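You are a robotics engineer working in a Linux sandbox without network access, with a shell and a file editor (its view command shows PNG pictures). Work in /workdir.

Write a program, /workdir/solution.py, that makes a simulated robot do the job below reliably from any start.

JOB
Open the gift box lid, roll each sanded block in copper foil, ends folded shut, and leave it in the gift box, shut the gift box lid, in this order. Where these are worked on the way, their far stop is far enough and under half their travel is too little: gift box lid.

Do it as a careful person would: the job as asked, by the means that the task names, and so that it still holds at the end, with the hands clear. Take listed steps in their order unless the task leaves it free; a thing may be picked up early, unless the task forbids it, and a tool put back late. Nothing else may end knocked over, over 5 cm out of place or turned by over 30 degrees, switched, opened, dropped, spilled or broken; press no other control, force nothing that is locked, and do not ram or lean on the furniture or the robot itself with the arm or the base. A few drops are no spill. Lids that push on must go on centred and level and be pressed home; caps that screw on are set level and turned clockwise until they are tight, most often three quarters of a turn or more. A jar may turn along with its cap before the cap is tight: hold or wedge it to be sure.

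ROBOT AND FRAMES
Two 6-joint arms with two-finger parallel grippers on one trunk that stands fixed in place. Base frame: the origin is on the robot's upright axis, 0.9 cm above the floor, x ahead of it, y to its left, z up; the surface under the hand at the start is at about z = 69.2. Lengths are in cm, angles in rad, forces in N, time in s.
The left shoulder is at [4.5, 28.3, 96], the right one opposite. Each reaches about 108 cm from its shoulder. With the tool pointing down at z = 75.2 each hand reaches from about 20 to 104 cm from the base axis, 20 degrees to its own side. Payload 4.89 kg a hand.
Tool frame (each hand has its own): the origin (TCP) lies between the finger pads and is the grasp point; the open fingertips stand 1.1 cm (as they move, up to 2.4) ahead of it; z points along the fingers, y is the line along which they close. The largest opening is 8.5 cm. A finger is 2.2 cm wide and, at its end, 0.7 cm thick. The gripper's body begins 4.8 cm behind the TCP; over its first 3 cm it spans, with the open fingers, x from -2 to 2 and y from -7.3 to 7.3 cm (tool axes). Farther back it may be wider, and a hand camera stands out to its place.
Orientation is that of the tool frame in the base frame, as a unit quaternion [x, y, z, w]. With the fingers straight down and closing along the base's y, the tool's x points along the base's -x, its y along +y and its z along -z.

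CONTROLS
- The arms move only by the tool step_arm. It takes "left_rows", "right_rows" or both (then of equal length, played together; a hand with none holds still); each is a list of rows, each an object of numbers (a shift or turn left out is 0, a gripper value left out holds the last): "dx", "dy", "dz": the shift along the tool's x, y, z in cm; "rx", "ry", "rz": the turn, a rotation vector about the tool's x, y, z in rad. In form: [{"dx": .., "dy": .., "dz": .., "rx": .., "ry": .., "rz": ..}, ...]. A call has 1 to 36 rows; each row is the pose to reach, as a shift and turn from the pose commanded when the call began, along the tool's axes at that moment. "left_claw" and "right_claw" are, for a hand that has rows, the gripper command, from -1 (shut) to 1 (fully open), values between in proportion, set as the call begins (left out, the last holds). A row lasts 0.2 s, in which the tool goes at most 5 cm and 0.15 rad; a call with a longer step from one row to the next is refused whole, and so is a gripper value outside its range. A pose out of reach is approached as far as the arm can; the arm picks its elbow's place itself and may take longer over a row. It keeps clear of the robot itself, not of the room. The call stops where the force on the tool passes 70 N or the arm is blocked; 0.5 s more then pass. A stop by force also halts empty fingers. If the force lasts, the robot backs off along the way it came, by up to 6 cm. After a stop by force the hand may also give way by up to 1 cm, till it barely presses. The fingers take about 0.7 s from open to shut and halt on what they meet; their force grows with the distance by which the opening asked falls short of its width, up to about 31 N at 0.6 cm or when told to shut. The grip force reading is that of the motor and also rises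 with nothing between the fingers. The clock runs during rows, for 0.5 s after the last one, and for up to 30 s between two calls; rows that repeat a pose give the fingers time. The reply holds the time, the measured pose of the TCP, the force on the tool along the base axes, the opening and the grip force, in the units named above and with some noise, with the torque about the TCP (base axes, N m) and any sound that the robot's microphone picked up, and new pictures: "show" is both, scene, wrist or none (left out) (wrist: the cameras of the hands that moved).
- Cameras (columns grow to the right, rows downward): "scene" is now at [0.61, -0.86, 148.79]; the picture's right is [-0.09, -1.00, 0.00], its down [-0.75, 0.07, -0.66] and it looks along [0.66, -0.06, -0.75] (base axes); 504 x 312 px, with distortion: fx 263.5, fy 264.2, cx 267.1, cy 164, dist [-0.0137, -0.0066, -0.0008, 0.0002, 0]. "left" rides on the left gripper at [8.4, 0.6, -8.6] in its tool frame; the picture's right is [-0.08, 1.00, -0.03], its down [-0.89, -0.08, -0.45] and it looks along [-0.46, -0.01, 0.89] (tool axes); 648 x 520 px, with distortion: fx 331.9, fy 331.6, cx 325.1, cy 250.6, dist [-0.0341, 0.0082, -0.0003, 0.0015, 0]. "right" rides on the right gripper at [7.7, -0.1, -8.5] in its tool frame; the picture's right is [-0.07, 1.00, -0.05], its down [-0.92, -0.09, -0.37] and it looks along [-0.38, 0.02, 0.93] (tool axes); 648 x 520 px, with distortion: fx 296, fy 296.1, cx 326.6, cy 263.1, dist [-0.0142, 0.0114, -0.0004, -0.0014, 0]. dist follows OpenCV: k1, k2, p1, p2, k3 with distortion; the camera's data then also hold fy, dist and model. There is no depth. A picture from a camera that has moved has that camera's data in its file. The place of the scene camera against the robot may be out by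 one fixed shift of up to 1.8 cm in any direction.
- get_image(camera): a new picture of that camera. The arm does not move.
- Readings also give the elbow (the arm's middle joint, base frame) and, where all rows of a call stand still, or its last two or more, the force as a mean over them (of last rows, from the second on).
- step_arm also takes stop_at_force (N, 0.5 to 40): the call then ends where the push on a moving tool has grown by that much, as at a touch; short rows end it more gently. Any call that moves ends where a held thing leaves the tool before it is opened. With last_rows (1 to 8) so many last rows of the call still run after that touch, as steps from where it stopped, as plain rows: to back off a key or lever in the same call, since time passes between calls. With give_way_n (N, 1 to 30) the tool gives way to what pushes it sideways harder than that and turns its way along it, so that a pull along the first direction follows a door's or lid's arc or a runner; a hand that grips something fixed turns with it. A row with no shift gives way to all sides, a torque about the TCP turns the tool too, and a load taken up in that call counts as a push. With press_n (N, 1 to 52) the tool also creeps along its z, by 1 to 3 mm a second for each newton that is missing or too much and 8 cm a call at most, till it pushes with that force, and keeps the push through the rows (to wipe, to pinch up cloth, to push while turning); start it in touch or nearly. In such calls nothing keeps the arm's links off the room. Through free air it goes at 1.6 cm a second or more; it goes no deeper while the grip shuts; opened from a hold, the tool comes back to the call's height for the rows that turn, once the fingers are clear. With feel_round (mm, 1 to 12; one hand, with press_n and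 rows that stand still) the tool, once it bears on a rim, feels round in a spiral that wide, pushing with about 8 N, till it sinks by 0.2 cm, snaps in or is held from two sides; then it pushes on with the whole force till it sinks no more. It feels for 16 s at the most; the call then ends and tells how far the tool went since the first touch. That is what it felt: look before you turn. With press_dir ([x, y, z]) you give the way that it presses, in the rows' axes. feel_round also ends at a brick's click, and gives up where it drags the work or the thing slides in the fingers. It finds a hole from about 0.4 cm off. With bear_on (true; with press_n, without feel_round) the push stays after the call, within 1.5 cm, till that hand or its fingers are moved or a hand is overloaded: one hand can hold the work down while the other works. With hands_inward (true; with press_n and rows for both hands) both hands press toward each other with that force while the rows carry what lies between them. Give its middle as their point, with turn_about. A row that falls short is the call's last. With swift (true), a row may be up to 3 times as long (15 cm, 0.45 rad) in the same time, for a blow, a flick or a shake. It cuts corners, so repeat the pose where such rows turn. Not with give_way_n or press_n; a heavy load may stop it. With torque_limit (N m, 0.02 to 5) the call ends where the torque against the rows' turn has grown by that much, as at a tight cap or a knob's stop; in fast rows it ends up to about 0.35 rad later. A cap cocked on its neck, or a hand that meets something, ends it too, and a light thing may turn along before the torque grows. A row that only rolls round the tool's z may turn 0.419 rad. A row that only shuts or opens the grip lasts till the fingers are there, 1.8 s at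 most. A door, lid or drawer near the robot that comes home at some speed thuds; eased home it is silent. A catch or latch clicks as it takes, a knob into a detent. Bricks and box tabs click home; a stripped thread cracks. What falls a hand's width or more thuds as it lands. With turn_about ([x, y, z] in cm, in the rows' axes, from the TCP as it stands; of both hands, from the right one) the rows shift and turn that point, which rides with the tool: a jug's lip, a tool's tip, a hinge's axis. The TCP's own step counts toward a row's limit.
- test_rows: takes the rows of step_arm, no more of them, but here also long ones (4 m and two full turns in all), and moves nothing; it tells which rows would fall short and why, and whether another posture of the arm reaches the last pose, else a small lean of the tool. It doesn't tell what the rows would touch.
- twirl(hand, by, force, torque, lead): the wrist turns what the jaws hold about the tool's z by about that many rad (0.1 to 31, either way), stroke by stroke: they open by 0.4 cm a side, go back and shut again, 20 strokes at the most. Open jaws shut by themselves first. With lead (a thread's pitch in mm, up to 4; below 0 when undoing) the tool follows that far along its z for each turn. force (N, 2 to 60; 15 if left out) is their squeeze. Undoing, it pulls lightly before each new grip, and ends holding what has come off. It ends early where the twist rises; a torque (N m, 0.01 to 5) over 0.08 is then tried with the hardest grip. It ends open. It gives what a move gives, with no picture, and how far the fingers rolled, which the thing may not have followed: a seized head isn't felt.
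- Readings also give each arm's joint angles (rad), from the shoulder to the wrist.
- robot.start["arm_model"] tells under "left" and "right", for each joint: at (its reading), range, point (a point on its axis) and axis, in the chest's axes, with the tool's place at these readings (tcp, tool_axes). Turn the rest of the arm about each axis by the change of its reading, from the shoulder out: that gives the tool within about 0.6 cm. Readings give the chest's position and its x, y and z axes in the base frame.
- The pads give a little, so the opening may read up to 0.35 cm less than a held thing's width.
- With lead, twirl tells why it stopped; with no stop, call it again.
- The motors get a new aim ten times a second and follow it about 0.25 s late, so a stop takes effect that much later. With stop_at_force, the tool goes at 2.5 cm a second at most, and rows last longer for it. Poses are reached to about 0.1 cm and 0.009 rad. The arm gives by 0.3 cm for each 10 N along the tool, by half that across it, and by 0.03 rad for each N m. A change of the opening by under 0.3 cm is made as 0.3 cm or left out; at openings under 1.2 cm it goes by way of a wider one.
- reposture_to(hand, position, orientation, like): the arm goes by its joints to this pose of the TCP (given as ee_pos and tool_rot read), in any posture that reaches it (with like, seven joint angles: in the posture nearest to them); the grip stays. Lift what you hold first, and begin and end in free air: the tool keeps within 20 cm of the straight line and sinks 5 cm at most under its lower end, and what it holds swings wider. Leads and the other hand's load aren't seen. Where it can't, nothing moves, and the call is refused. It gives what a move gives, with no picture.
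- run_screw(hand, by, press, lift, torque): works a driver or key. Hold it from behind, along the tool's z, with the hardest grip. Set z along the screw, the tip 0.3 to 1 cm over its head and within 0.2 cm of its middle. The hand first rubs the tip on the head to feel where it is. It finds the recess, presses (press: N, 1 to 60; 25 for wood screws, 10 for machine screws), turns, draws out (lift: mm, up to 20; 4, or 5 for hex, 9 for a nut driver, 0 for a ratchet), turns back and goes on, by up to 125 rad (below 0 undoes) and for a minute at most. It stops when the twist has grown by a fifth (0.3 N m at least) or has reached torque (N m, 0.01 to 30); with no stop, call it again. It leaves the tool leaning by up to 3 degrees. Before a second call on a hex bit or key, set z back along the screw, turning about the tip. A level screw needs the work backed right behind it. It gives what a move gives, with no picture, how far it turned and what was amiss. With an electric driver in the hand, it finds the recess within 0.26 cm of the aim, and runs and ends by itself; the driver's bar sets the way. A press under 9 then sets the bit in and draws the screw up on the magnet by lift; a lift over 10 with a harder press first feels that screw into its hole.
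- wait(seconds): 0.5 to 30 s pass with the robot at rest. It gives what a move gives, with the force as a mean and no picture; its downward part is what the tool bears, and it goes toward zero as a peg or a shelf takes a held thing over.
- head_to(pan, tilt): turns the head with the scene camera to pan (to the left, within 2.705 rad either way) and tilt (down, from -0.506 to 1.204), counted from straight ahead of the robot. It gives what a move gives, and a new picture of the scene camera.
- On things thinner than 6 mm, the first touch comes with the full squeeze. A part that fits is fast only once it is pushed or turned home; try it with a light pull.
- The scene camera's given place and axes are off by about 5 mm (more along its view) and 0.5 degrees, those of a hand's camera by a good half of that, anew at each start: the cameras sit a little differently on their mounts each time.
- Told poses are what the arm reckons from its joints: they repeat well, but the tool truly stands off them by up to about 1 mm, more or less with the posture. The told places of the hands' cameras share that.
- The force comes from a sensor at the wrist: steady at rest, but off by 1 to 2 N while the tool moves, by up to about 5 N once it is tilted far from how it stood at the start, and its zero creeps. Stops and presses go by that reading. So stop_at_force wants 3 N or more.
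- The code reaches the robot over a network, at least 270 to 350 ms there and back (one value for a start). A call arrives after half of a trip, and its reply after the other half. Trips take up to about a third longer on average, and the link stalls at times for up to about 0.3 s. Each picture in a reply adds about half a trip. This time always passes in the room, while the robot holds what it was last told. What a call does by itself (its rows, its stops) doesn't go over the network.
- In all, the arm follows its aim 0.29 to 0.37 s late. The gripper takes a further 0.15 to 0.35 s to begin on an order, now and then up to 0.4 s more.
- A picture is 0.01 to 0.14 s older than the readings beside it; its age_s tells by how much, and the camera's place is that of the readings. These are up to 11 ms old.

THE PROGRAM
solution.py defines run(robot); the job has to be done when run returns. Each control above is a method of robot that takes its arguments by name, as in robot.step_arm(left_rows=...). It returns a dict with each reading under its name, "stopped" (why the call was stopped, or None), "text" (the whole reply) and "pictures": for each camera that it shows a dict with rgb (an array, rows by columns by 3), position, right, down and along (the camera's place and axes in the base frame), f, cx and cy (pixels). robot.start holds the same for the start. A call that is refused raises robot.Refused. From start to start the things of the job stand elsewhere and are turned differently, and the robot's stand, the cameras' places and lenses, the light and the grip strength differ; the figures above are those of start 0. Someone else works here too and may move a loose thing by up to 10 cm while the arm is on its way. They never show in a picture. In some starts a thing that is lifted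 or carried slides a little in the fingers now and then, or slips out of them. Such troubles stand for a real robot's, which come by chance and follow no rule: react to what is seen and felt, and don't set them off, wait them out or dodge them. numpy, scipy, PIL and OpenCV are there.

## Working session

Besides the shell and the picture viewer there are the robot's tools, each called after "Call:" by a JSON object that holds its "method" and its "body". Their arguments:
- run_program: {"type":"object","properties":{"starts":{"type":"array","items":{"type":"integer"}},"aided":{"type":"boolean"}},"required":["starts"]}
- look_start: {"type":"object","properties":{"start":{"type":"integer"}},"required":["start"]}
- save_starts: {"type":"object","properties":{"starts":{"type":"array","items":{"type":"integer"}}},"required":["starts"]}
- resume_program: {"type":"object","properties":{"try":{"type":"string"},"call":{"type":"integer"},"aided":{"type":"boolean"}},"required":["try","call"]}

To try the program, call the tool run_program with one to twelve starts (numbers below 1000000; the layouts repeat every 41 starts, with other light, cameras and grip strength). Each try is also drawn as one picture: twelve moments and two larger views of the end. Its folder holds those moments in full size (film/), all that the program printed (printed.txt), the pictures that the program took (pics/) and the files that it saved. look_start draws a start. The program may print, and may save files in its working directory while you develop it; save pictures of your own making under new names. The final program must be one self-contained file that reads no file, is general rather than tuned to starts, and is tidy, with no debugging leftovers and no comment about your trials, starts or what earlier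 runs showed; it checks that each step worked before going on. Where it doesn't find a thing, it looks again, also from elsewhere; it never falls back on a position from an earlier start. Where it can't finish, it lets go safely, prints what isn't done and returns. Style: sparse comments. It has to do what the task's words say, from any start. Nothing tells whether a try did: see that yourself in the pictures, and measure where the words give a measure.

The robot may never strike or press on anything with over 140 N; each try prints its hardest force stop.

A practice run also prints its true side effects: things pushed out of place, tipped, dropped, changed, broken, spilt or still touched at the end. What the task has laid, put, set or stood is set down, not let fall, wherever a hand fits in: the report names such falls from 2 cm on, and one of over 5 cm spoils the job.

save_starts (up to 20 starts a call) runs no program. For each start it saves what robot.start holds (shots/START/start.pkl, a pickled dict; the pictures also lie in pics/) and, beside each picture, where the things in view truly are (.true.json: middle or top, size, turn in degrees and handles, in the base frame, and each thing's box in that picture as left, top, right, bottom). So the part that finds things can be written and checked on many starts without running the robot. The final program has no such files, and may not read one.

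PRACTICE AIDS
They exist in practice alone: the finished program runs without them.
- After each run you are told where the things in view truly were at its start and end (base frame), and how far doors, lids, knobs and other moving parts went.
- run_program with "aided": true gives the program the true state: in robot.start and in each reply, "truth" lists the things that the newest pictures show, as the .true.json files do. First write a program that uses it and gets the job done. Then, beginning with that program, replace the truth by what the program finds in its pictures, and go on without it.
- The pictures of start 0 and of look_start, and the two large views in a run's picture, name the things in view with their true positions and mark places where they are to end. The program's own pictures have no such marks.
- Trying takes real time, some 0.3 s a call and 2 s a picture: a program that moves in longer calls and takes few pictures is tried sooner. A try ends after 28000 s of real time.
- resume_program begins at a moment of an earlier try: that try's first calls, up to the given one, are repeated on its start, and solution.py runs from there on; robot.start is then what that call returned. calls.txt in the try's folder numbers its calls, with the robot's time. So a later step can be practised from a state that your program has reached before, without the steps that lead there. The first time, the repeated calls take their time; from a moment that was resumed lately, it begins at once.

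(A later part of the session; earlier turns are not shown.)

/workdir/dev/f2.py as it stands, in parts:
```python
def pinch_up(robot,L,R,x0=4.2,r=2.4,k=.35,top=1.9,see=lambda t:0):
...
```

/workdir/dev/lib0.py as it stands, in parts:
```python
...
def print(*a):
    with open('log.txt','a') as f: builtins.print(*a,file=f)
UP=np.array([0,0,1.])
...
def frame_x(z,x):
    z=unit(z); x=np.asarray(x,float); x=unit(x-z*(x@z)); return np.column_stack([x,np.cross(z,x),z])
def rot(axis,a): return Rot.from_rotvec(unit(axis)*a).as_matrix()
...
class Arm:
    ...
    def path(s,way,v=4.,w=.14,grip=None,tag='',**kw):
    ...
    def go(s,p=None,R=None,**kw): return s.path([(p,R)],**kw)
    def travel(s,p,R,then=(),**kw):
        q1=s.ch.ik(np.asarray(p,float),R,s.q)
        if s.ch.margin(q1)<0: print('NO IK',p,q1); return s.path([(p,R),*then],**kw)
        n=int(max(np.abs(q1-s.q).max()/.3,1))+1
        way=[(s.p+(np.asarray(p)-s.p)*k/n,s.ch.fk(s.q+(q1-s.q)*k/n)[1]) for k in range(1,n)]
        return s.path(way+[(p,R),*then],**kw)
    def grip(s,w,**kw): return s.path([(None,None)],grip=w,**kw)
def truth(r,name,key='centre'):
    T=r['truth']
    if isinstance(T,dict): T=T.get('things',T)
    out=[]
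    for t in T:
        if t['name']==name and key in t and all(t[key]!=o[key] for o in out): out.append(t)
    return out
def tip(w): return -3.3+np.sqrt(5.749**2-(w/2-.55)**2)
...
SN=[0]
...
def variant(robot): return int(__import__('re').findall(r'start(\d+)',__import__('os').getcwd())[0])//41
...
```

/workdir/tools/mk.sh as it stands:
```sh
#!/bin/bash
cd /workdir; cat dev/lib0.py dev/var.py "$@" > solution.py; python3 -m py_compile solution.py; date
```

```bash
cd /workdir && cat dev/f2.py dev/f3.py dev/e29.py
```

```text
def pinch_up(robot,L,R,x0=4.2,r=2.4,k=.35,top=1.9,see=lambda t:0):
    F=truth(robot.start,'copper foil sheet')[0];B=truth(robot.start,'sanded block')[0]
    c=np.array(F['own_corners']);u=unit(c[3]-c[0]);a=np.cross(UP,u);e=(c[0]+c[1])/2
    Rd=frame_x(-UP,a);bl,bw,bh=B['size']
    z0=e[2]-.26;e[2]=z0
    y=np.radians(B['yaw']);ba=np.array([np.cos(y),np.sin(y),0]);bc=np.array(B['centre']);bc[2]=z0
    Rb=frame_x(-UP,ba*np.sign(-ba[0]))
    L.travel(bc+UP*10,Rb,[(bc+UP*2.8,None)],grip=4.5)
    L.grip(0)
    D=x0+bw/2
    L.go(bc+UP*8);L.travel(e+u*D+UP*8,Rd,[(e+u*D+UP*2.9,None)])
    L.grip(4)
    P=lambda x,z,s=0:e+u*x+UP*z+a*s
    hw=1.1;Q=frame_x(-UP,-u)
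    L.go(P(D,6));L.travel(P(-hw-.6,6),Q)
    L.go(P(-hw-.6,tip(8.5)+.6),grip=8.5,v=1.5)
    L.go(P(-hw-.6,tip(8.5)-.5),v=.1,stop_at_force=3)
    e[2]=L.mp[2]-tip(8.5);print('table',e[2])
    T=lambda x,z:(P(x-hw,z+tip(8.5)),None)
    L.path([T(-.6,.02),T(.4,.02)],v=.4);e+=u*.4
    Qa=frame_x(-UP+a*.5-u*.1,-a);k_=Qa.T@-UP;pa=P(13,0)-Qa@[1.1*np.sign(k_[0]),.5*np.sign(k_[1]),tip(0)]
    R.travel(pa+UP*6-a*6,Qa,[(pa+UP*.5,None)],grip=0);R.go(pa-UP*.6,v=.15,stop_at_force=5)
    arc=lambda t:(.2+k*t+r*(1-np.cos(t)),r*np.sin(t)+.02)
    L.path([T(*arc(t)) for t in np.linspace(0,top,16)],v=.5)
    see('up')
    x,z=arc(top)
    L.path([T(x-2,z+1.2),T(x-2,6)],v=1)
    R.path([(pa+UP*2,None),(pa+UP*12-a*14,None)],v=2);R.grip(8.5)
    xc=(1.6+x0+bw+1.2)/2;w=8.
    L.travel(P(xc,7),Rd,[(P(xc,tip(bw)+.2),None)],grip=w)
    see('free')
    L.grip(0)
    return P,u,a,Rd,xc,(bl,bw,bh)
def turn_and_roll(robot,A,B,P,u,a,xc,size,turns=4,span=2.,drag=0,see=lambda cam,t:0):
    bl,w,h=size
    t=a;c=-u;k=np.cross(UP,t)
    O=P(8,0,-6)
    def G(C,beta,w,h,dep,off=0,back=0):
        z=rot(k,beta)@-UP
        return C-z*(tip(w)+h/2-dep+back)+c*off,frame_x(z,c)
    A.path([(P(8-(8-xc)*np.cos(b),tip(w)+.25,-6*np.sin(b)),frame_x(-UP,rot(UP,b)@a)) for b in np.linspace(0,np.pi/2,13)])
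    lift=.8;oa=span;q=np.pi/4
    for n in range(turns):
        C0=O+UP*(h/2+.03);E=O+t*w/2;ob=-oa;adv=-drag*(w+h)/2
        if n==0: A.grip(w+1.2);A.go(*G(C0,0,w,h,h-.6,oa),v=1);A.grip(0)
        C=lambda b:E+rot(k,b)@(C0-E)+UP*lift*np.sin(2*b)+t*adv*b/(2*q)
        A.path([G(C(b),b,w,h,h-.6,oa) for b in np.linspace(0,q,7)[1:]])
        B.travel(*G(C(q),-q,h,w,w-.7,ob,4),[G(C(q),-q,h,w,w-.7,ob,x) for x in(2.5,1.2,0)],grip=h+1.8)
        B.grip(0);print('WIDTH B',B.w)
        A.grip(w+1.1);A.path([G(C(q),q,w,h,h-.6,oa,x) for x in(1,2.5,6,10)])
        B.path([G(C(b),b-2*q,h,w,w-.7,ob) for b in np.linspace(q,2*q,7)[1:]])
        O=O+t*((w+h)/2+adv);w,h=h,w;C0=O+UP*(h/2+.03);oa=ob
        if n==turns-1: break
        B.grip(w+1.5);B.path([G(C0,0,w,h,h-.7,ob,3.5),G(C0+UP*2,-q,w,h,h-.7,-2,10)])
        A.path([G(C0+UP*2,q/2,w,h,h-.6,oa,6),G(C0,0,w,h,h-.6,oa,4),G(C0,0,w,h,h-.6,oa)],v=2,grip=w+3)
        A.grip(0);print('WIDTH A',A.w)
        if abs(A.w-w)>.45: raise SystemExit('lost')
    return O,t,c,ob
def run(robot):
    V=variant(robot)
    A=Arm(robot,'left');B=Arm(robot,'right')
    P,u,a,Rd,xc,size=pinch_up(robot,A,B)
    O,t,c,ob=turn_and_roll(robot,A,B,P,u,a,xc,size,4,*[(2,0),(3,0),(2,1)][V//3])
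    bl,w,h=size;O=P(8,0,0)
    def hold(d,s,lean,cam,back=0):
        z=-UP*np.cos(lean)-d*np.sin(lean)
        return O+d*s+UP*(.25+1.1*np.sin(lean))-z*(tip(w)+back),frame_x(z,cam)
    A.go(A.p+t*8+UP*5)
    B.go(O-t*ob+UP*(.8+tip(w)),frame_x(-UP,-t),w=.14)
    B.grip(w+1.6);B.go(*hold(-t,0,.3,-t,10));snap(robot,'right','rolled')
    H,K,d=B,A,t
    B.path([hold(-d,0,.6,-d,4),hold(-d,0,.6,-d)],v=2,grip=w+3);B.grip(0)
    for i in range(2):
        M=(2*V+(i+V//3)%2)%6
        E=O+d*bl/2;sg=np.cross(d,c)[2]
        Qp=frame_x(-UP,c);F=lambda x,z:(E+d*x+UP*(tip(0)+z),Qp)
        def press():
            K.travel(*F(2.6,6),grip=0);K.path([F(2.6,h+.5)]+[F(.5+2.1*np.cos(b),h+.3-2.05*np.sin(b)) for b in np.linspace(0,1.35,6)]+[F(.95,.12)]*2+[F(1.6,1),F(2,6)],v=1)
        def pinch(tw):
            p=E+d*2.2+UP*(tip(0)+.05)
            K.travel(p+UP*6,frame_x(-UP,d),[(p+UP*4,None)]*2+[(p-UP*.9,None)],grip=7.5,v=2);K.go(p,grip=3,v=.25);K.grip(0)
            if tw: K.path([(E+d*(1.1+1.1*np.cos(b)+.1*b)+c*1.2*np.sin(b)+UP*(tip(0)+.15),rot(UP,sg*b)@frame_x(-UP,d)) for b in np.linspace(0,tw,13)[1:]])
            print('WIDTH f',K.f);K.go(K.p+d*.3,grip=.8 if tw else 2);K.go(K.p+UP*7,v=1.5)
        if M==0: press()
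        if M==1: press();pinch(1.6)
        if M==2: pinch(0);press()
        if M==3: pinch(1.6);press()
        if M==4: pinch(1.6);K.travel(*F(4,6),[F(4,.15)],grip=0);K.path([F(.85,.15)]*2+[F(3,.15),F(3,6)],v=.8)
        if M==5:
            press();p0=H.p;H.go(p0+UP*3.2-d*0);K.path([F(2.6,4.2),F(1.5,2.2),F(1.4,.8),F(3,1),F(4,8)],v=.8)
            H.path([(p0+UP*1.8+d*.6,None),(p0+UP*.7+d*2,None),(p0+UP*.1+d*3.5,None)],v=.7);O=O+d*3.5;E=E+d*3.5
        watch(K,E+UP,d,dist=6,elev=.4,grip=8.5);snap(robot,K.side,f'M{M}')
        if i==0:
            K.travel(*hold(d,3.5,.6,d,6),[hold(d,3.5,.6,d)],grip=w+2.5);H.grip(w+1.6);H.go(*hold(-d,1,.6,-d,8));K.grip(0)
            H,K,d=K,H,-d
```

```bash
cd /workdir && ls runs/047_start4 runs/047_start4/film && cat tools/film.py tools/cols.py && grep -h "WIDTH" runs/047_start{4,45,86,127,168,209,250,291,332}/log.txt | tr '\n' ' ' | sed 's/WIDTH f[^]]*]/|/g' ; for s in 4 45 86 127 168 209 250 291 332; do echo; echo $s; grep -h "WIDTH [AB]" runs/047_start$s/log.txt | tr '\n' ' '; done
```

```text
runs/047_start4:
calls.txt
film
film.png
log.txt
pics
printed.txt
s01_rolled.png
s02_M0.png
s03_M1.png
solution.py

runs/047_start4/film:
00_0s.png
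01_18s.png
02_33s.png
03_50s.png
04_63s.png
05_80s.png
06_92s.png
07_112s.png
08_126s.png
09_149s.png
10_173s.png
11_207s.png
import cv2,glob,numpy as np,sys
# film.py rundir i0 i1 x0 y0 x1 y1 scale
d=sys.argv[1];i0,i1,x0,y0,x1,y1=map(int,sys.argv[2:8]);sc=float(sys.argv[8])
o=[]
for f in sorted(glob.glob(d+'/film/*.png'))[i0:i1]:
    y=cv2.resize(cv2.imread(f)[y0:y1,x0:x1],None,fx=sc,fy=sc,interpolation=cv2.INTER_CUBIC);cv2.putText(y,f.split('/')[-1][3:-4],(3,12),0,.45,(0,255,0));o.append(y)
cv2.imwrite('/tmp/m.png',np.hstack(o))
import sys,cv2,numpy as np,glob,re
# cols.py run scale crop... : one column per start, one row per snap (crop per row, last repeats)
R=sorted(glob.glob(f'/workdir/runs/{int(sys.argv[1]):03d}_*'),key=lambda d:int(d.split('start')[-1]));wd=int(sys.argv[2]);C=[list(map(int,c.split(','))) for c in sys.argv[3:]]
n=max(len(glob.glob(d+'/s[0-9]*.png')) for d in R);cols=[]
for d in R:
    F=sorted(glob.glob(d+'/s[0-9]*.png'));o=[]
    for i in range(n):
        c=C[min(i,len(C)-1)];sz=(wd,int(wd*(c[3]-c[1])/(c[2]-c[0])))
        if i>=len(F): o.append(np.zeros((sz[1],sz[0],3),'uint8'));continue
        y=cv2.resize((255*(cv2.imread(F[i])[c[1]:c[3],c[0]:c[2]]/255.)**.65).astype('uint8'),sz,interpolation=cv2.INTER_AREA)
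        cv2.putText(y,d.split('start')[-1]+' '+F[i].split('/')[-1][4:-4],(3,12),0,.45,(255,0,0));o.append(y)
    cols.append(np.vstack(o))
cv2.imwrite('/tmp/m.png',np.hstack(cols))
WIDTH B 1.8 WIDTH A 1.84 WIDTH B 2.81 WIDTH A 2.76 WIDTH B 1.93 WIDTH A 1.88 WIDTH B 2.76 | WIDTH B 1.88 WIDTH A 1.81 WIDTH B 2.76 WIDTH A 2.76 WIDTH B 1.92 WIDTH A 1.92 WIDTH B 2.8 | | WIDTH B 1.84 WIDTH A 1.84 WIDTH B 2.8 WIDTH A 2.76 WIDTH B 2.0 WIDTH A 1.96 WIDTH B 2.8 | WIDTH B 1.88 WIDTH A 1.79 WIDTH B 2.77 WIDTH A 2.77 WIDTH B 1.85 WIDTH A 1.85 WIDTH B 2.83 | WIDTH B 1.93 WIDTH A 1.88 WIDTH B 2.76 WIDTH A 2.76 WIDTH B 1.93 WIDTH A 1.84 WIDTH B 2.92 | | WIDTH B 1.85 WIDTH A 1.81 WIDTH B 2.81 WIDTH A 2.77 WIDTH B 1.92 WIDTH A 1.92 WIDTH B 2.81 | WIDTH B 1.88 WIDTH A 1.8 WIDTH B 2.75 WIDTH A 2.8 WIDTH B 1.95 WIDTH A 1.93 WIDTH B 2.8 | WIDTH B 1.84 WIDTH A 1.8 WIDTH B 2.77 WIDTH A 2.77 WIDTH B 1.94 WIDTH A 1.91 WIDTH B 2.81 | | WIDTH B 1.8 WIDTH A 1.8 WIDTH B 2.0 WIDTH A 0.12 
4
WIDTH B 1.8 WIDTH A 1.84 WIDTH B 2.81 WIDTH A 2.76 WIDTH B 1.93 WIDTH A 1.88 WIDTH B 2.76 
45
WIDTH B 1.88 WIDTH A 1.81 WIDTH B 2.76 WIDTH A 2.76 WIDTH B 1.92 WIDTH A 1.92 WIDTH B 2.8 
86
WIDTH B 1.84 WIDTH A 1.84 WIDTH B 2.8 WIDTH A 2.76 WIDTH B 2.0 WIDTH A 1.96 WIDTH B 2.8 
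127
WIDTH B 1.88 WIDTH A 1.79 WIDTH B 2.77 WIDTH A 2.77 WIDTH B 1.85 WIDTH A 1.85 WIDTH B 2.83 
168
WIDTH B 1.93 WIDTH A 1.88 WIDTH B 2.76 WIDTH A 2.76 WIDTH B 1.93 WIDTH A 1.84 WIDTH B 2.92 
209
WIDTH B 1.85 WIDTH A 1.81 WIDTH B 2.81 WIDTH A 2.77 WIDTH B 1.92 WIDTH A 1.92 WIDTH B 2.81 
250
WIDTH B 1.88 WIDTH A 1.8 WIDTH B 2.75 WIDTH A 2.8 WIDTH B 1.95 WIDTH A 1.93 WIDTH B 2.8 
291
WIDTH B 1.84 WIDTH A 1.8 WIDTH B 2.77 WIDTH A 2.77 WIDTH B 1.94 WIDTH A 1.91 WIDTH B 2.81 
332
WIDTH B 1.8 WIDTH A 1.8 WIDTH B 2.0 WIDTH A 0.12 
```

```bash
cd /workdir && cat runs/047_start86/log.txt | cut -c1-190 | head -90
```

```text
[3.6] left  p=[71.2  23.3  72.93] err=[ 0.    0.   -0.01] f=[0.2 0.  0.9] w=4.52 gf=0.1 stop= 
[5.2] left  p=[71.19 23.31 72.94] err=[-0.01  0.01  0.  ] f=[0.1 0.2 0.7] w=2.6 gf=21.8 stop= 
[6.5] left  p=[71.19 23.31 78.12] err=[-0.01  0.01 -0.02] f=[ 0.4 -0.4 -0.4] w=2.6 gf=22.5 stop= 
[9.0] left  p=[54.53 10.99 72.99] err=[-0.02 -0.   -0.05] f=[ 0.  -0.2  0.4] w=2.6 gf=21.9 stop= 
[10.5] left  p=[54.54 11.01 73.  ] err=[-0.01  0.02 -0.04] f=[ 0.4 -0.2  0.7] w=4.04 gf=0.0 stop= 
[11.6] left  p=[54.57 11.   76.09] err=[ 0.02  0.01 -0.05] f=[ 0.2 -0.1 -0.4] w=4.04 gf=0.1 stop= 
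[14.9] left  p=[47.4  10.76 76.16] err=[0.05 0.02 0.02] f=[ 0.8 -0.3  0.4] w=4.04 gf=0.1 stop= 
[16.4] left  p=[47.4  10.7  71.83] err=[ 0.05 -0.04 -0.01] f=[ 0.4 -0.1  0.9] w=8.48 gf=0.0 stop= 
   TEXT ["stopped in row 9 (left hand): the force on the tool changed by as much as was asked; the commanded pose now lies on the row's line, as far along as the tool got"]
[19.0] left  p=[47.41 10.76 71.22] err=[0.06 0.02 0.48] f=[0.4 0.7 1.9] w=8.52 gf=0.3 stop=stopped in row 9 (left hand): the force on the tool changed by as much as was asked; the c 
table 70.1198862514703
[20.7] left  p=[48.34 10.79 71.21] err=[-0.01  0.01 -0.03] f=[-0.1 -0.3  0. ] w=8.48 gf=0.1 stop= 
[25.2] right  p=[62.15 11.21 73.26] err=[-0.06  0.04 -0.06] f=[ 0.  -0.1 -0.4] w=0.0 gf=17.8 stop= 
   TEXT ["stopped in row 7 (right hand): the force on the tool changed by as much as was asked; the commanded pose now lies on the row's line, as far along as the tool got"]
[27.3] right  p=[62.19 11.16 72.87] err=[-0.02 -0.01  0.65] f=[-0.2 -0.4  0.1] w=0.0 gf=18.4 stop=stopped in row 7 (right hand): the force on the tool changed by as much as was asked; the  
[31.4] left  p=[52.37 10.96 73.48] err=[-0.02  0.04 -0.03] f=[-0.3 -0.1  0.4] w=8.48 gf=0.1 stop= 
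[33.5] left  p=[50.38 10.93 77.21] err=[-0.01  0.08 -0.01] f=[-0.1  0.   0. ] w=8.48 gf=0.0 stop= 
[36.3] right  p=[62.56 -2.86 84.77] err=[-0.15 -0.04 -0.05] f=[-0.1  0.  -0.2] w=0.0 gf=17.8 stop= 
[38.2] right  p=[62.64 -2.83 84.81] err=[-0.07 -0.01 -0.01] f=[ 0.   0.  -0.6] w=8.52 gf=0.2 stop= 
[41.9] left  p=[54.24 11.03 72.71] err=[-0.01  0.05 -0.01] f=[ 0.3 -0.1  0.5] w=8.0 gf=0.0 stop= 
[47.8] left  p=[54.24 11.03 72.73] err=[-0.01  0.05  0.01] f=[ 0.5 -0.3  1.1] w=2.64 gf=21.7 stop= 
[51.3] left  p=[57.65  5.1  72.73] err=[-0.01 -0.   -0.04] f=[ 0.  -0.2  0.5] w=2.64 gf=21.5 stop= 
[52.8] left  p=[57.65  5.1  72.73] err=[-0.01 -0.   -0.04] f=[ 0.1 -0.1  0.2] w=3.84 gf=0.1 stop= 
[54.3] left  p=[55.7   5.09 73.13] err=[ 0.04  0.06 -0.02] f=[ 0.6 -0.2  0.3] w=3.84 gf=0.1 stop= 
[60.4] left  p=[55.7   5.08 73.13] err=[ 0.04  0.05 -0.02] f=[ 0.8 -0.2  0.4] w=2.64 gf=22.2 stop= 
[62.5] left  p=[55.56  7.58 74.03] err=[-0.01  0.03  0.05] f=[-1.5 -1.3  1.1] w=2.64 gf=21.4 stop= 
[66.3] right  p=[59.54  4.94 73.73] err=[-0.12  0.03 -0.07] f=[-0.3  0.  -0.3] w=3.64 gf=0.0 stop= 
[68.0] right  p=[59.57  4.8  73.66] err=[-0.09 -0.11 -0.14] f=[-0.3 -3.8 -0.6] w=1.84 gf=21.9 stop= 
WIDTH B 1.84
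[70.0] left  p=[55.6   7.69 74.04] err=[0.03 0.14 0.06] f=[-1.4 -0.6  1.5] w=3.76 gf=0.1 stop= 
[71.7] left  p=[55.27 14.67 81.03] err=[-0.05  0.05 -0.02] f=[-1.8 -1.   1.2] w=3.76 gf=0.1 stop= 
[73.8] right  p=[59.58  7.43 73.66] err=[0.   0.03 0.4 ] f=[0.6 0.6 5.8] w=1.88 gf=22.0 stop= 
[75.7] right  p=[59.54  7.4  73.67] err=[-0.04  0.    0.41] f=[ 0.2 -0.3 -0.6] w=3.28 gf=0.0 stop= 
[78.0] right  p=[59.8  -1.03 81.84] err=[-0.07 -0.03  0.02] f=[-0.1  0.  -0.6] w=3.28 gf=0.0 stop= 
[80.4] left  p=[59.56  7.35 73.16] err=[-0.02 -0.02 -0.03] f=[0.6 2.5 0.3] w=4.84 gf=0.2 stop= 
[83.3] left  p=[59.53  7.31 73.48] err=[-0.05 -0.06  0.29] f=[-1.  -0.7  7.9] w=1.84 gf=21.9 stop= 
WIDTH A 1.84
[85.4] left  p=[59.48  9.82 73.73] err=[-0.01  0.02  0.  ] f=[-1.5 -0.6  1.2] w=1.88 gf=22.4 stop= 
[87.7] right  p=[55.49  6.87 73.99] err=[-0.1  -0.01 -0.06] f=[-0.2 -0.1 -0.5] w=4.44 gf=0.0 stop= 
[89.8] right  p=[55.47  6.83 73.95] err=[-0.12 -0.05 -0.1 ] f=[-0.9 -0.9 -0.8] w=2.8 gf=21.8 stop= 
WIDTH B 2.8
[91.2] left  p=[59.49  9.84 73.74] err=[-0.    0.04  0.01] f=[-1.2 -0.7  1.6] w=2.88 gf=0.0 stop= 
[92.9] left  p=[59.18 16.93 80.78] err=[-0.06  0.06 -0.02] f=[-1.6 -1.   0.9] w=2.88 gf=0.1 stop= 
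[95.0] right  p=[55.48  9.47 73.51] err=[-0.02  0.01  0.29] f=[0.6 0.5 4.6] w=2.76 gf=21.6 stop= 
[97.0] right  p=[55.47  9.44 73.55] err=[-0.03 -0.02  0.33] f=[ 0.1 -0.3  0.2] w=4.08 gf=0.1 stop= 
[99.3] right  p=[59.7   0.97 81.73] err=[-0.1   0.02  0.05] f=[ 0.3  0.8 -0.8] w=4.04 gf=0.0 stop= 
[101.8] left  p=[55.46  9.45 73.12] err=[-0.04  0.02 -0.03] f=[ 0.7 -0.1  1.3] w=5.64 gf=0.0 stop= 
[104.0] left  p=[55.47  9.47 73.15] err=[-0.03  0.04  0.  ] f=[ 0.2 -0.5  0.9] w=2.76 gf=21.9 stop= 
WIDTH A 2.76
[106.1] left  p=[55.39 11.95 74.04] err=[-0.02  0.    0.06] f=[-1.8 -0.5  1.1] w=2.76 gf=21.7 stop= 
[108.0] right  p=[59.4   9.31 73.77] err=[-0.11  0.   -0.03] f=[-0.1  0.2  0.1] w=3.68 gf=0.8 stop= 
[109.9] right  p=[59.44  9.33 73.89] err=[-0.07  0.02  0.09] f=[-0.9  2.1  2. ] w=2.0 gf=21.6 stop= 
WIDTH B 2.0
[111.5] left  p=[55.38 12.02 74.  ] err=[-0.03  0.07  0.02] f=[-1.7 -0.9  1.1] w=3.76 gf=0.1 stop= 
[113.1] left  p=[55.11 19.03 80.98] err=[-0.05  0.01 -0.07] f=[-1.4 -0.3  1. ] w=3.76 gf=0.0 stop= 
[115.2] right  p=[59.4  11.77 73.5 ] err=[-0.02 -0.03  0.24] f=[-0.5 -0.2  4.2] w=1.92 gf=19.5 stop= 
[117.0] right  p=[59.4  11.75 73.52] err=[-0.02 -0.05  0.26] f=[ 0.1  0.2 -0.3] w=3.32 gf=0.0 stop= 
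[119.3] right  p=[59.64  3.44 81.85] err=[-0.08  0.04  0.03] f=[-0.5  0.3 -0.9] w=3.32 gf=0.0 stop= 
[121.8] left  p=[59.41 11.82 73.15] err=[-0.01  0.05 -0.04] f=[0. 2. 0.] w=4.76 gf=0.0 stop= 
[123.5] left  p=[59.43 11.77 73.17] err=[ 0.01  0.   -0.02] f=[ 0.3 -0.5  0.9] w=1.96 gf=22.0 stop= 
WIDTH A 1.96
[125.5] left  p=[59.32 14.19 73.75] err=[-0.02 -0.01  0.02] f=[-1.6 -0.9  1.1] w=1.92 gf=21.9 stop= 
[127.8] right  p=[55.35 11.24 74.  ] err=[-0.09 -0.03 -0.05] f=[ 0.2  0.2 -0.2] w=4.4 gf=0.1 stop= 
[130.1] right  p=[55.38 11.29 74.14] err=[-0.06  0.02  0.09] f=[0.  0.9 2. ] w=2.8 gf=21.9 stop= 
WIDTH B 2.8
[131.6] left  p=[59.33 14.25 73.73] err=[-0.01  0.05  0.  ] f=[-1.4 -0.6  1.4] w=2.92 gf=0.1 stop= 
[133.3] left  p=[59.07 21.32 80.83] err=[-0.02  0.06  0.03] f=[-1.4 -1.   1.2] w=2.92 gf=0.1 stop= 
[135.4] right  p=[55.29 13.91 73.53] err=[-0.06  0.06  0.31] f=[1.4 0.4 4.9] w=2.8 gf=21.9 stop= 
[136.8] left  p=[58.74 29.25 85.77] err=[-0.06 -0.01 -0.03] f=[-1.5 -1.2  0.8] w=2.92 gf=0.1 stop= 
[140.2] right  p=[57.46  9.1  73.43] err=[-0.06  0.    0.11] f=[-0.4  0.8  2.3] w=2.8 gf=21.6 stop= 
[141.7] right  p=[57.49  9.1  73.3 ] err=[-0.03  0.   -0.02] f=[ 0.2  0.3 -0.4] w=4.2 gf=0.1 stop= 
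[143.1] right  p=[57.46  7.39 82.54] err=[-0.11 -0.04 -0.  ] f=[ 0.1  0.3 -0.7] w=4.2 gf=0.0 stop= 
      1 {'centre': [57.0, 11.3, 71.0], 'top_z': 74.6, 'own_corners': [[61.0, 4.6, 71.3], [59.8, 15.5, 70.9], [59.6, 17.1, 71.7], [58.4, 3.7, 71.1]], 'lies_open': 0.23}
      1 {'centre': [58.3, -11.9, 70.2], 'top_z': 70.4, 'own_corners': [[49.5, -2.7, 70.4], [50.1, -21.7, 70.4], [67.1, -21.1, 70.4], [66.5, -2.1, 70.4]], 'lies_open': 1.0}
      1 {'centre': [57.4, 11.2, 71.2], 'yaw': -88.0, 'tilt': 1, 'foot_top_z': [70.1, 72.2]}
      1 {'centre': [73.6, -19.3, 71.0], 'yaw': -28.0, 'tilt': 0, 'foot_top_z': [70.1, 71.9]}
[145.9] right  p=[57.46  9.7  72.92] err=[-0.03 -0.04 -0.05] f=[ 0.   0.6 -0.6] w=5.6 gf=0.1 stop= 
[148.0] right  p=[57.47  9.67 72.95] err=[-0.02 -0.07 -0.02] f=[-0.2  0.3 -0.3] w=2.76 gf=21.9 stop= 
[153.1] left  p=[57.12 19.35 71.68] err=[-0.03  0.01 -0.01] f=[0.1 0.  0.8] w=7.48 gf=0.0 stop= 
[154.8] left  p=[57.12 19.36 72.58] err=[-0.03  0.02 -0.01] f=[ 0.1 -0.5 -0.5] w=2.96 gf=0.1 stop= 
[156.4] left  p=[57.13 19.36 72.59] err=[-0.02  0.02 -0.  ] f=[0.  0.1 0.1] w=0.0 gf=17.4 stop= 
[159.7] left  p=[55.93 18.41 72.7 ] err=[-0.06  0.08  0.01] f=[-1.   2.2  0.3] w=0.0 gf=17.7 stop= 
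WIDTH f [-1.   2.2  0.3]
[161.4] left  p=[55.89 18.72 72.73] err=[-0.09  0.09  0.04] f=[-0.8  2.8  0.4] w=0.72 gf=0.1 stop= 
[163.3] left  p=[55.94 18.61 79.72] err=[-0.04 -0.02  0.03] f=[-0.2 -0.6 -0.3] w=0.8 gf=0.1 stop= 
[165.0] left  p=[57.07 21.19 72.67] err=[-0.02  0.05 -0.02] f=[ 0.2 -0.4  0.7] w=0.0 gf=17.6 stop= 
[169.1] left  p=[57.11 20.15 78.52] err=[-0.02  0.01 -0.02] f=[ 0.3 -0.7 -0.5] w=0.0 gf=17.6 stop= 
[173.2] left  p=[57.06 22.71 73.49] err=[0.02 0.04 0.03] f=[-2.2 -1.2  2.4] w=8.52 gf=0.0 stop= 
      2 {'centre': [57.2, 11.3, 71.1], 'top_z': 74.7, 'own_corners': [[61.2, 4.7, 71.4], [60.1, 15.1, 71.1], [59.3, 15.6, 72.6], [57.7, 3.4, 71.3]], 'lies_open': 0.21}
      2 {'centre': [58.3, -11.9, 70.2], 'top_z': 70.4, 'own_corners': [[49.5, -2.7, 70.4], [50.1, -21.7, 70.4], [67.1, -21.1, 70.4], [66.5, -2.1, 70.4]], 'lies_open': 1.0}
```

```bash
cd /workdir && python3 -c "
import cv2,glob,numpy as np
im=cv2.imread('runs/047_start86/film/03_50s.png') if glob.glob('runs/047_start86/film/03_50s.png') else cv2.imread(sorted(glob.glob('runs/047_start86/film/*'))[3]);print(im.shape)
cv2.imwrite('/tmp/m.png',im)
"; for s in 4 45 86 127 168 209 250 291; do echo $s; grep -h "own_corners" runs/047_start$s/log.txt | head -1; done
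```

```text
(400, 640, 3)
4
      1 {'centre': [56.8, 11.3, 71.1], 'top_z': 74.3, 'own_corners': [[59.6, 5.0, 71.0], [57.6, 14.1, 70.5], [57.3, 18.1, 70.7], [59.9, 5.7, 71.8]], 'lies_open': 0.19}
45
      1 {'centre': [57.5, 11.4, 71.1], 'top_z': 72.9, 'own_corners': [[58.5, 5.0, 72.4], [58.2, 19.8, 72.7], [57.5, 21.0, 70.3], [56.8, 2.1, 70.1]], 'lies_open': 0.28}
86
      1 {'centre': [57.0, 11.3, 71.0], 'top_z': 74.6, 'own_corners': [[61.0, 4.6, 71.3], [59.8, 15.5, 70.9], [59.6, 17.1, 71.7], [58.4, 3.7, 71.1]], 'lies_open': 0.23}
127
      1 {'centre': [57.1, 11.4, 71.2], 'top_z': 73.5, 'own_corners': [[58.2, 2.6, 71.7], [59.0, 19.5, 71.7], [56.6, 20.9, 70.5], [56.9, 2.1, 70.3]], 'lies_open': 0.29}
168
      1 {'centre': [57.3, 11.5, 71.6], 'top_z': 76.1, 'own_corners': [[58.1, 4.7, 71.0], [58.5, 18.3, 73.4], [57.7, 21.6, 74.0], [57.4, 4.1, 70.1]], 'lies_open': 0.22}
209
      1 {'centre': [57.6, 11.1, 71.0], 'top_z': 73.4, 'own_corners': [[59.1, 5.5, 70.2], [58.2, 18.3, 72.8], [57.9, 20.7, 70.2], [58.4, 1.9, 70.2]], 'lies_open': 0.25}
250
      1 {'centre': [57.7, 10.9, 71.0], 'top_z': 73.0, 'own_corners': [[57.6, 3.1, 72.3], [57.5, 18.7, 70.9], [55.2, 19.9, 70.2], [58.1, 1.4, 70.1]], 'lies_open': 0.24}
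291
      1 {'centre': [57.6, 11.1, 71.1], 'top_z': 73.0, 'own_corners': [[58.1, 4.2, 71.3], [57.7, 19.3, 72.9], [56.7, 20.7, 70.1], [56.9, 1.7, 70.1]], 'lies_open': 0.25}
```

View /tmp/m.png

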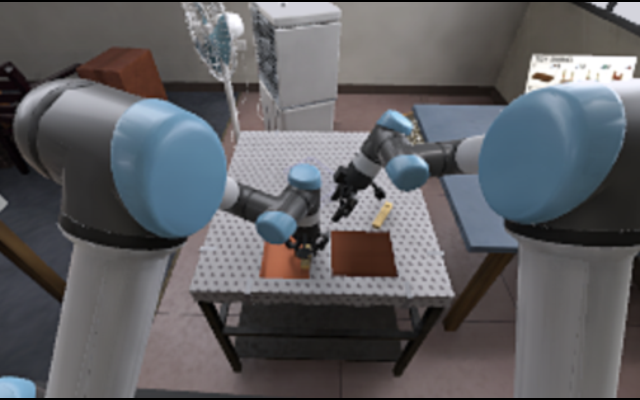

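```bash
cd /workdir && python3 -c "
import cv2,glob,numpy as np
o=[]
for s in (4,45,86,127,168,209,250,291):
    im=cv2.imread(f'runs/047_start{s}/s01_rolled.png')[40:440,200:470]
    im=(255*(im/255.)**.65).astype('uint8');im=cv2.resize(im,None,fx=1.3,fy=1.3);cv2.putText(im,str(s),(3,15),0,.6,(255,0,0),2);o.append(im)
cv2.imwrite('/tmp/m.png',np.vstack([np.hstack(o[:4]),np.hstack(o[4:])]))
"
```

```text
(no output)
```

View /tmp/m.png

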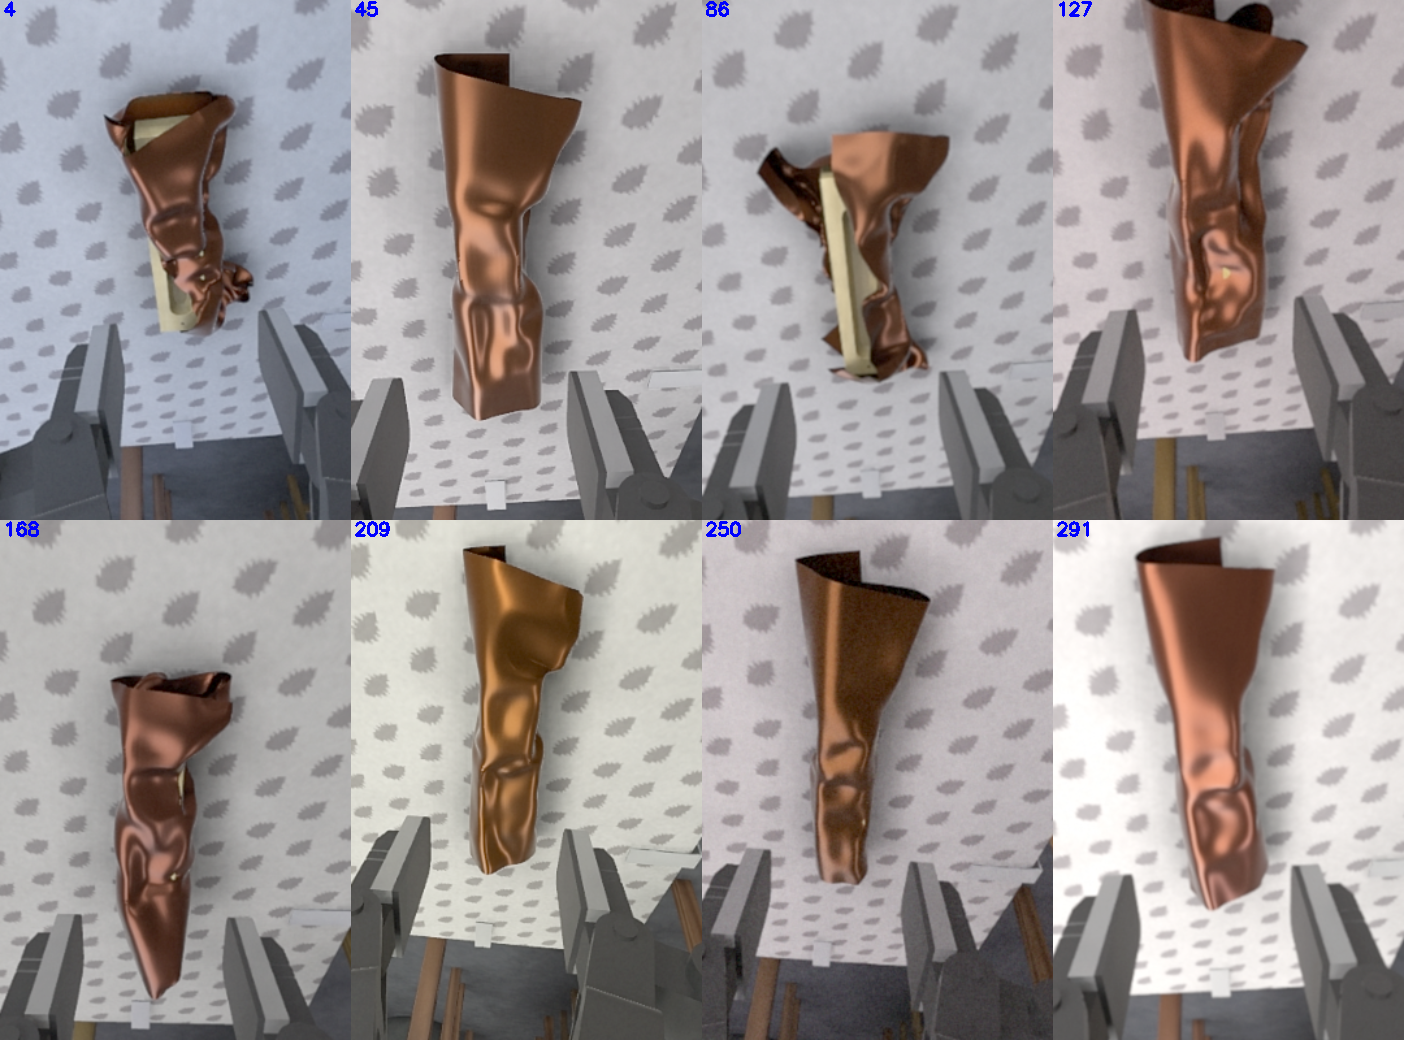

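```bash
cd /workdir && cat > dev/e30.py <<'EOF'
def run(robot):
    V=variant(robot)
    x0,r,kk,high=[(4.2,2.4,.35,0),(2.6,1.5,.2,1),(4.2,2.4,.35,0),(2.6,1.5,.2,1),(2.6,1.5,.2,1),(2.6,1.5,.2,1),(4.2,2.4,.35,1),(4.2,2.4,.35,1),(4.2,2.4,.35,1),(3.3,1.9,.25,1),(3.3,1.9,.25,1),(3.3,1.9,.25,1)][V]
    A=Arm(robot,'left');B=Arm(robot,'right')
    P,u,a,Rd,xc,size=pinch_up(robot,A,B,x0,r,kk)
    bl,w,h=size
    t=a;c=-u;k=np.cross(UP,t)
    O=P(8,0,-4)
    def see(H,tag):
        r=robot.get_image(camera=H.side);SN[0]+=1
        cv2.imwrite(f's{SN[0]:02d}_{tag}.png',r['pictures'][H.side]['rgb'][...,::-1])
        b=min(truth(r,'sanded block') or [{'centre':O+UP}],key=lambda x:np.linalg.norm(x['centre']-O))
        f=min(truth(r,'copper foil sheet'),key=lambda x:np.linalg.norm(x['centre']-O))
        M=np.array([t,UP,c]);bc=np.array(b['centre'])
        print('SEE',tag,'block',np.round(M@(bc-O),1),'corners',*[np.round(M@(p-bc),1) for p in f['own_corners']],'w',H.w)
    def G(C,beta,w,h,dep,off=0,back=0):
        z=rot(k,beta)@-UP
        return C-z*(tip(w)+h/2-dep+back)+c*off,frame_x(z,c)
    A.path([(P(8-(8-xc)*np.cos(b),tip(w)+.25,-4*np.sin(b)),frame_x(-UP,rot(UP,b)@a)) for b in np.linspace(0,np.pi/2,13)])
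    lift=.8;oa=2;q=np.pi/4
    for n in range(4):
        C0=O+UP*(h/2+.03);E=O+t*w/2;ob=-oa;adv=-high*(w+h)/2
        if n==0: A.grip(w+1.2);A.go(*G(C0,0,w,h,h-.5,oa),v=1);A.grip(0)
        see(A,f'A{n}')
        C=lambda b:E+rot(k,b)@(C0-E)+UP*lift*np.sin(2*b)+t*adv*b/(2*q)
        if high: C=lambda b:C0+(O+UP*3.4+t*1.5-C0)*min(1,b/q)
        A.path([G(C(b),b,w,h,h-.6,oa) for b in np.linspace(0,q,7)[1:]])
        B.travel(*G(C(q),-q,h,w,w-.7,ob,4),[G(C(q),-q,h,w,w-.7,ob,x) for x in(2.5,1.2,0)],grip=h+1.8)
        B.grip(0)
        A.path([G(C(q),q,w,h,h-.6,oa,x) for x in(0,0,0,0,0,1,2.5,6,10)],grip=w+1.1)
        see(B,f'B{n}')
        B.path([G(C(b),b-2*q,h,w,w-.7,ob) for b in np.linspace(q,2*q,7)[1:]]+high*[G(O+UP*(w/2+.2)+(C(q)-O-UP*(w/2+.2))*s,0,h,w,w-.7,ob) for s in(.6,.3,.1,0)])
        O=O+t*((w+h)/2+adv);w,h=h,w;C0=O+UP*(h/2+.03);oa=ob
        if n==3: break
        B.path([G(C0,0,w,h,h-.7,ob,x) for x in(.2,.2,.2,.2,.2,3.5)]+[G(C0+UP*2,-q,w,h,h-.7,-2,10)],grip=w+1.5)
        see(B,f'C{n}')
        A.path([G(C0+UP*2,q/2,w,h,h-.6,oa,6),G(C0,0,w,h,h-.6,oa,4),G(C0,0,w,h,h-.6,oa)],v=2,grip=w+3)
        A.grip(0)
        if abs(A.w-w)>.45: see(A,'lost');return
    B.grip(w+1.5);B.go(*G(C0,0,w,h,h-.7,-2,8));see(B,'end')
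EOF
tools/mk.sh dev/f2.py dev/e30.py
```

```text
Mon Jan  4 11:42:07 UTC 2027
```

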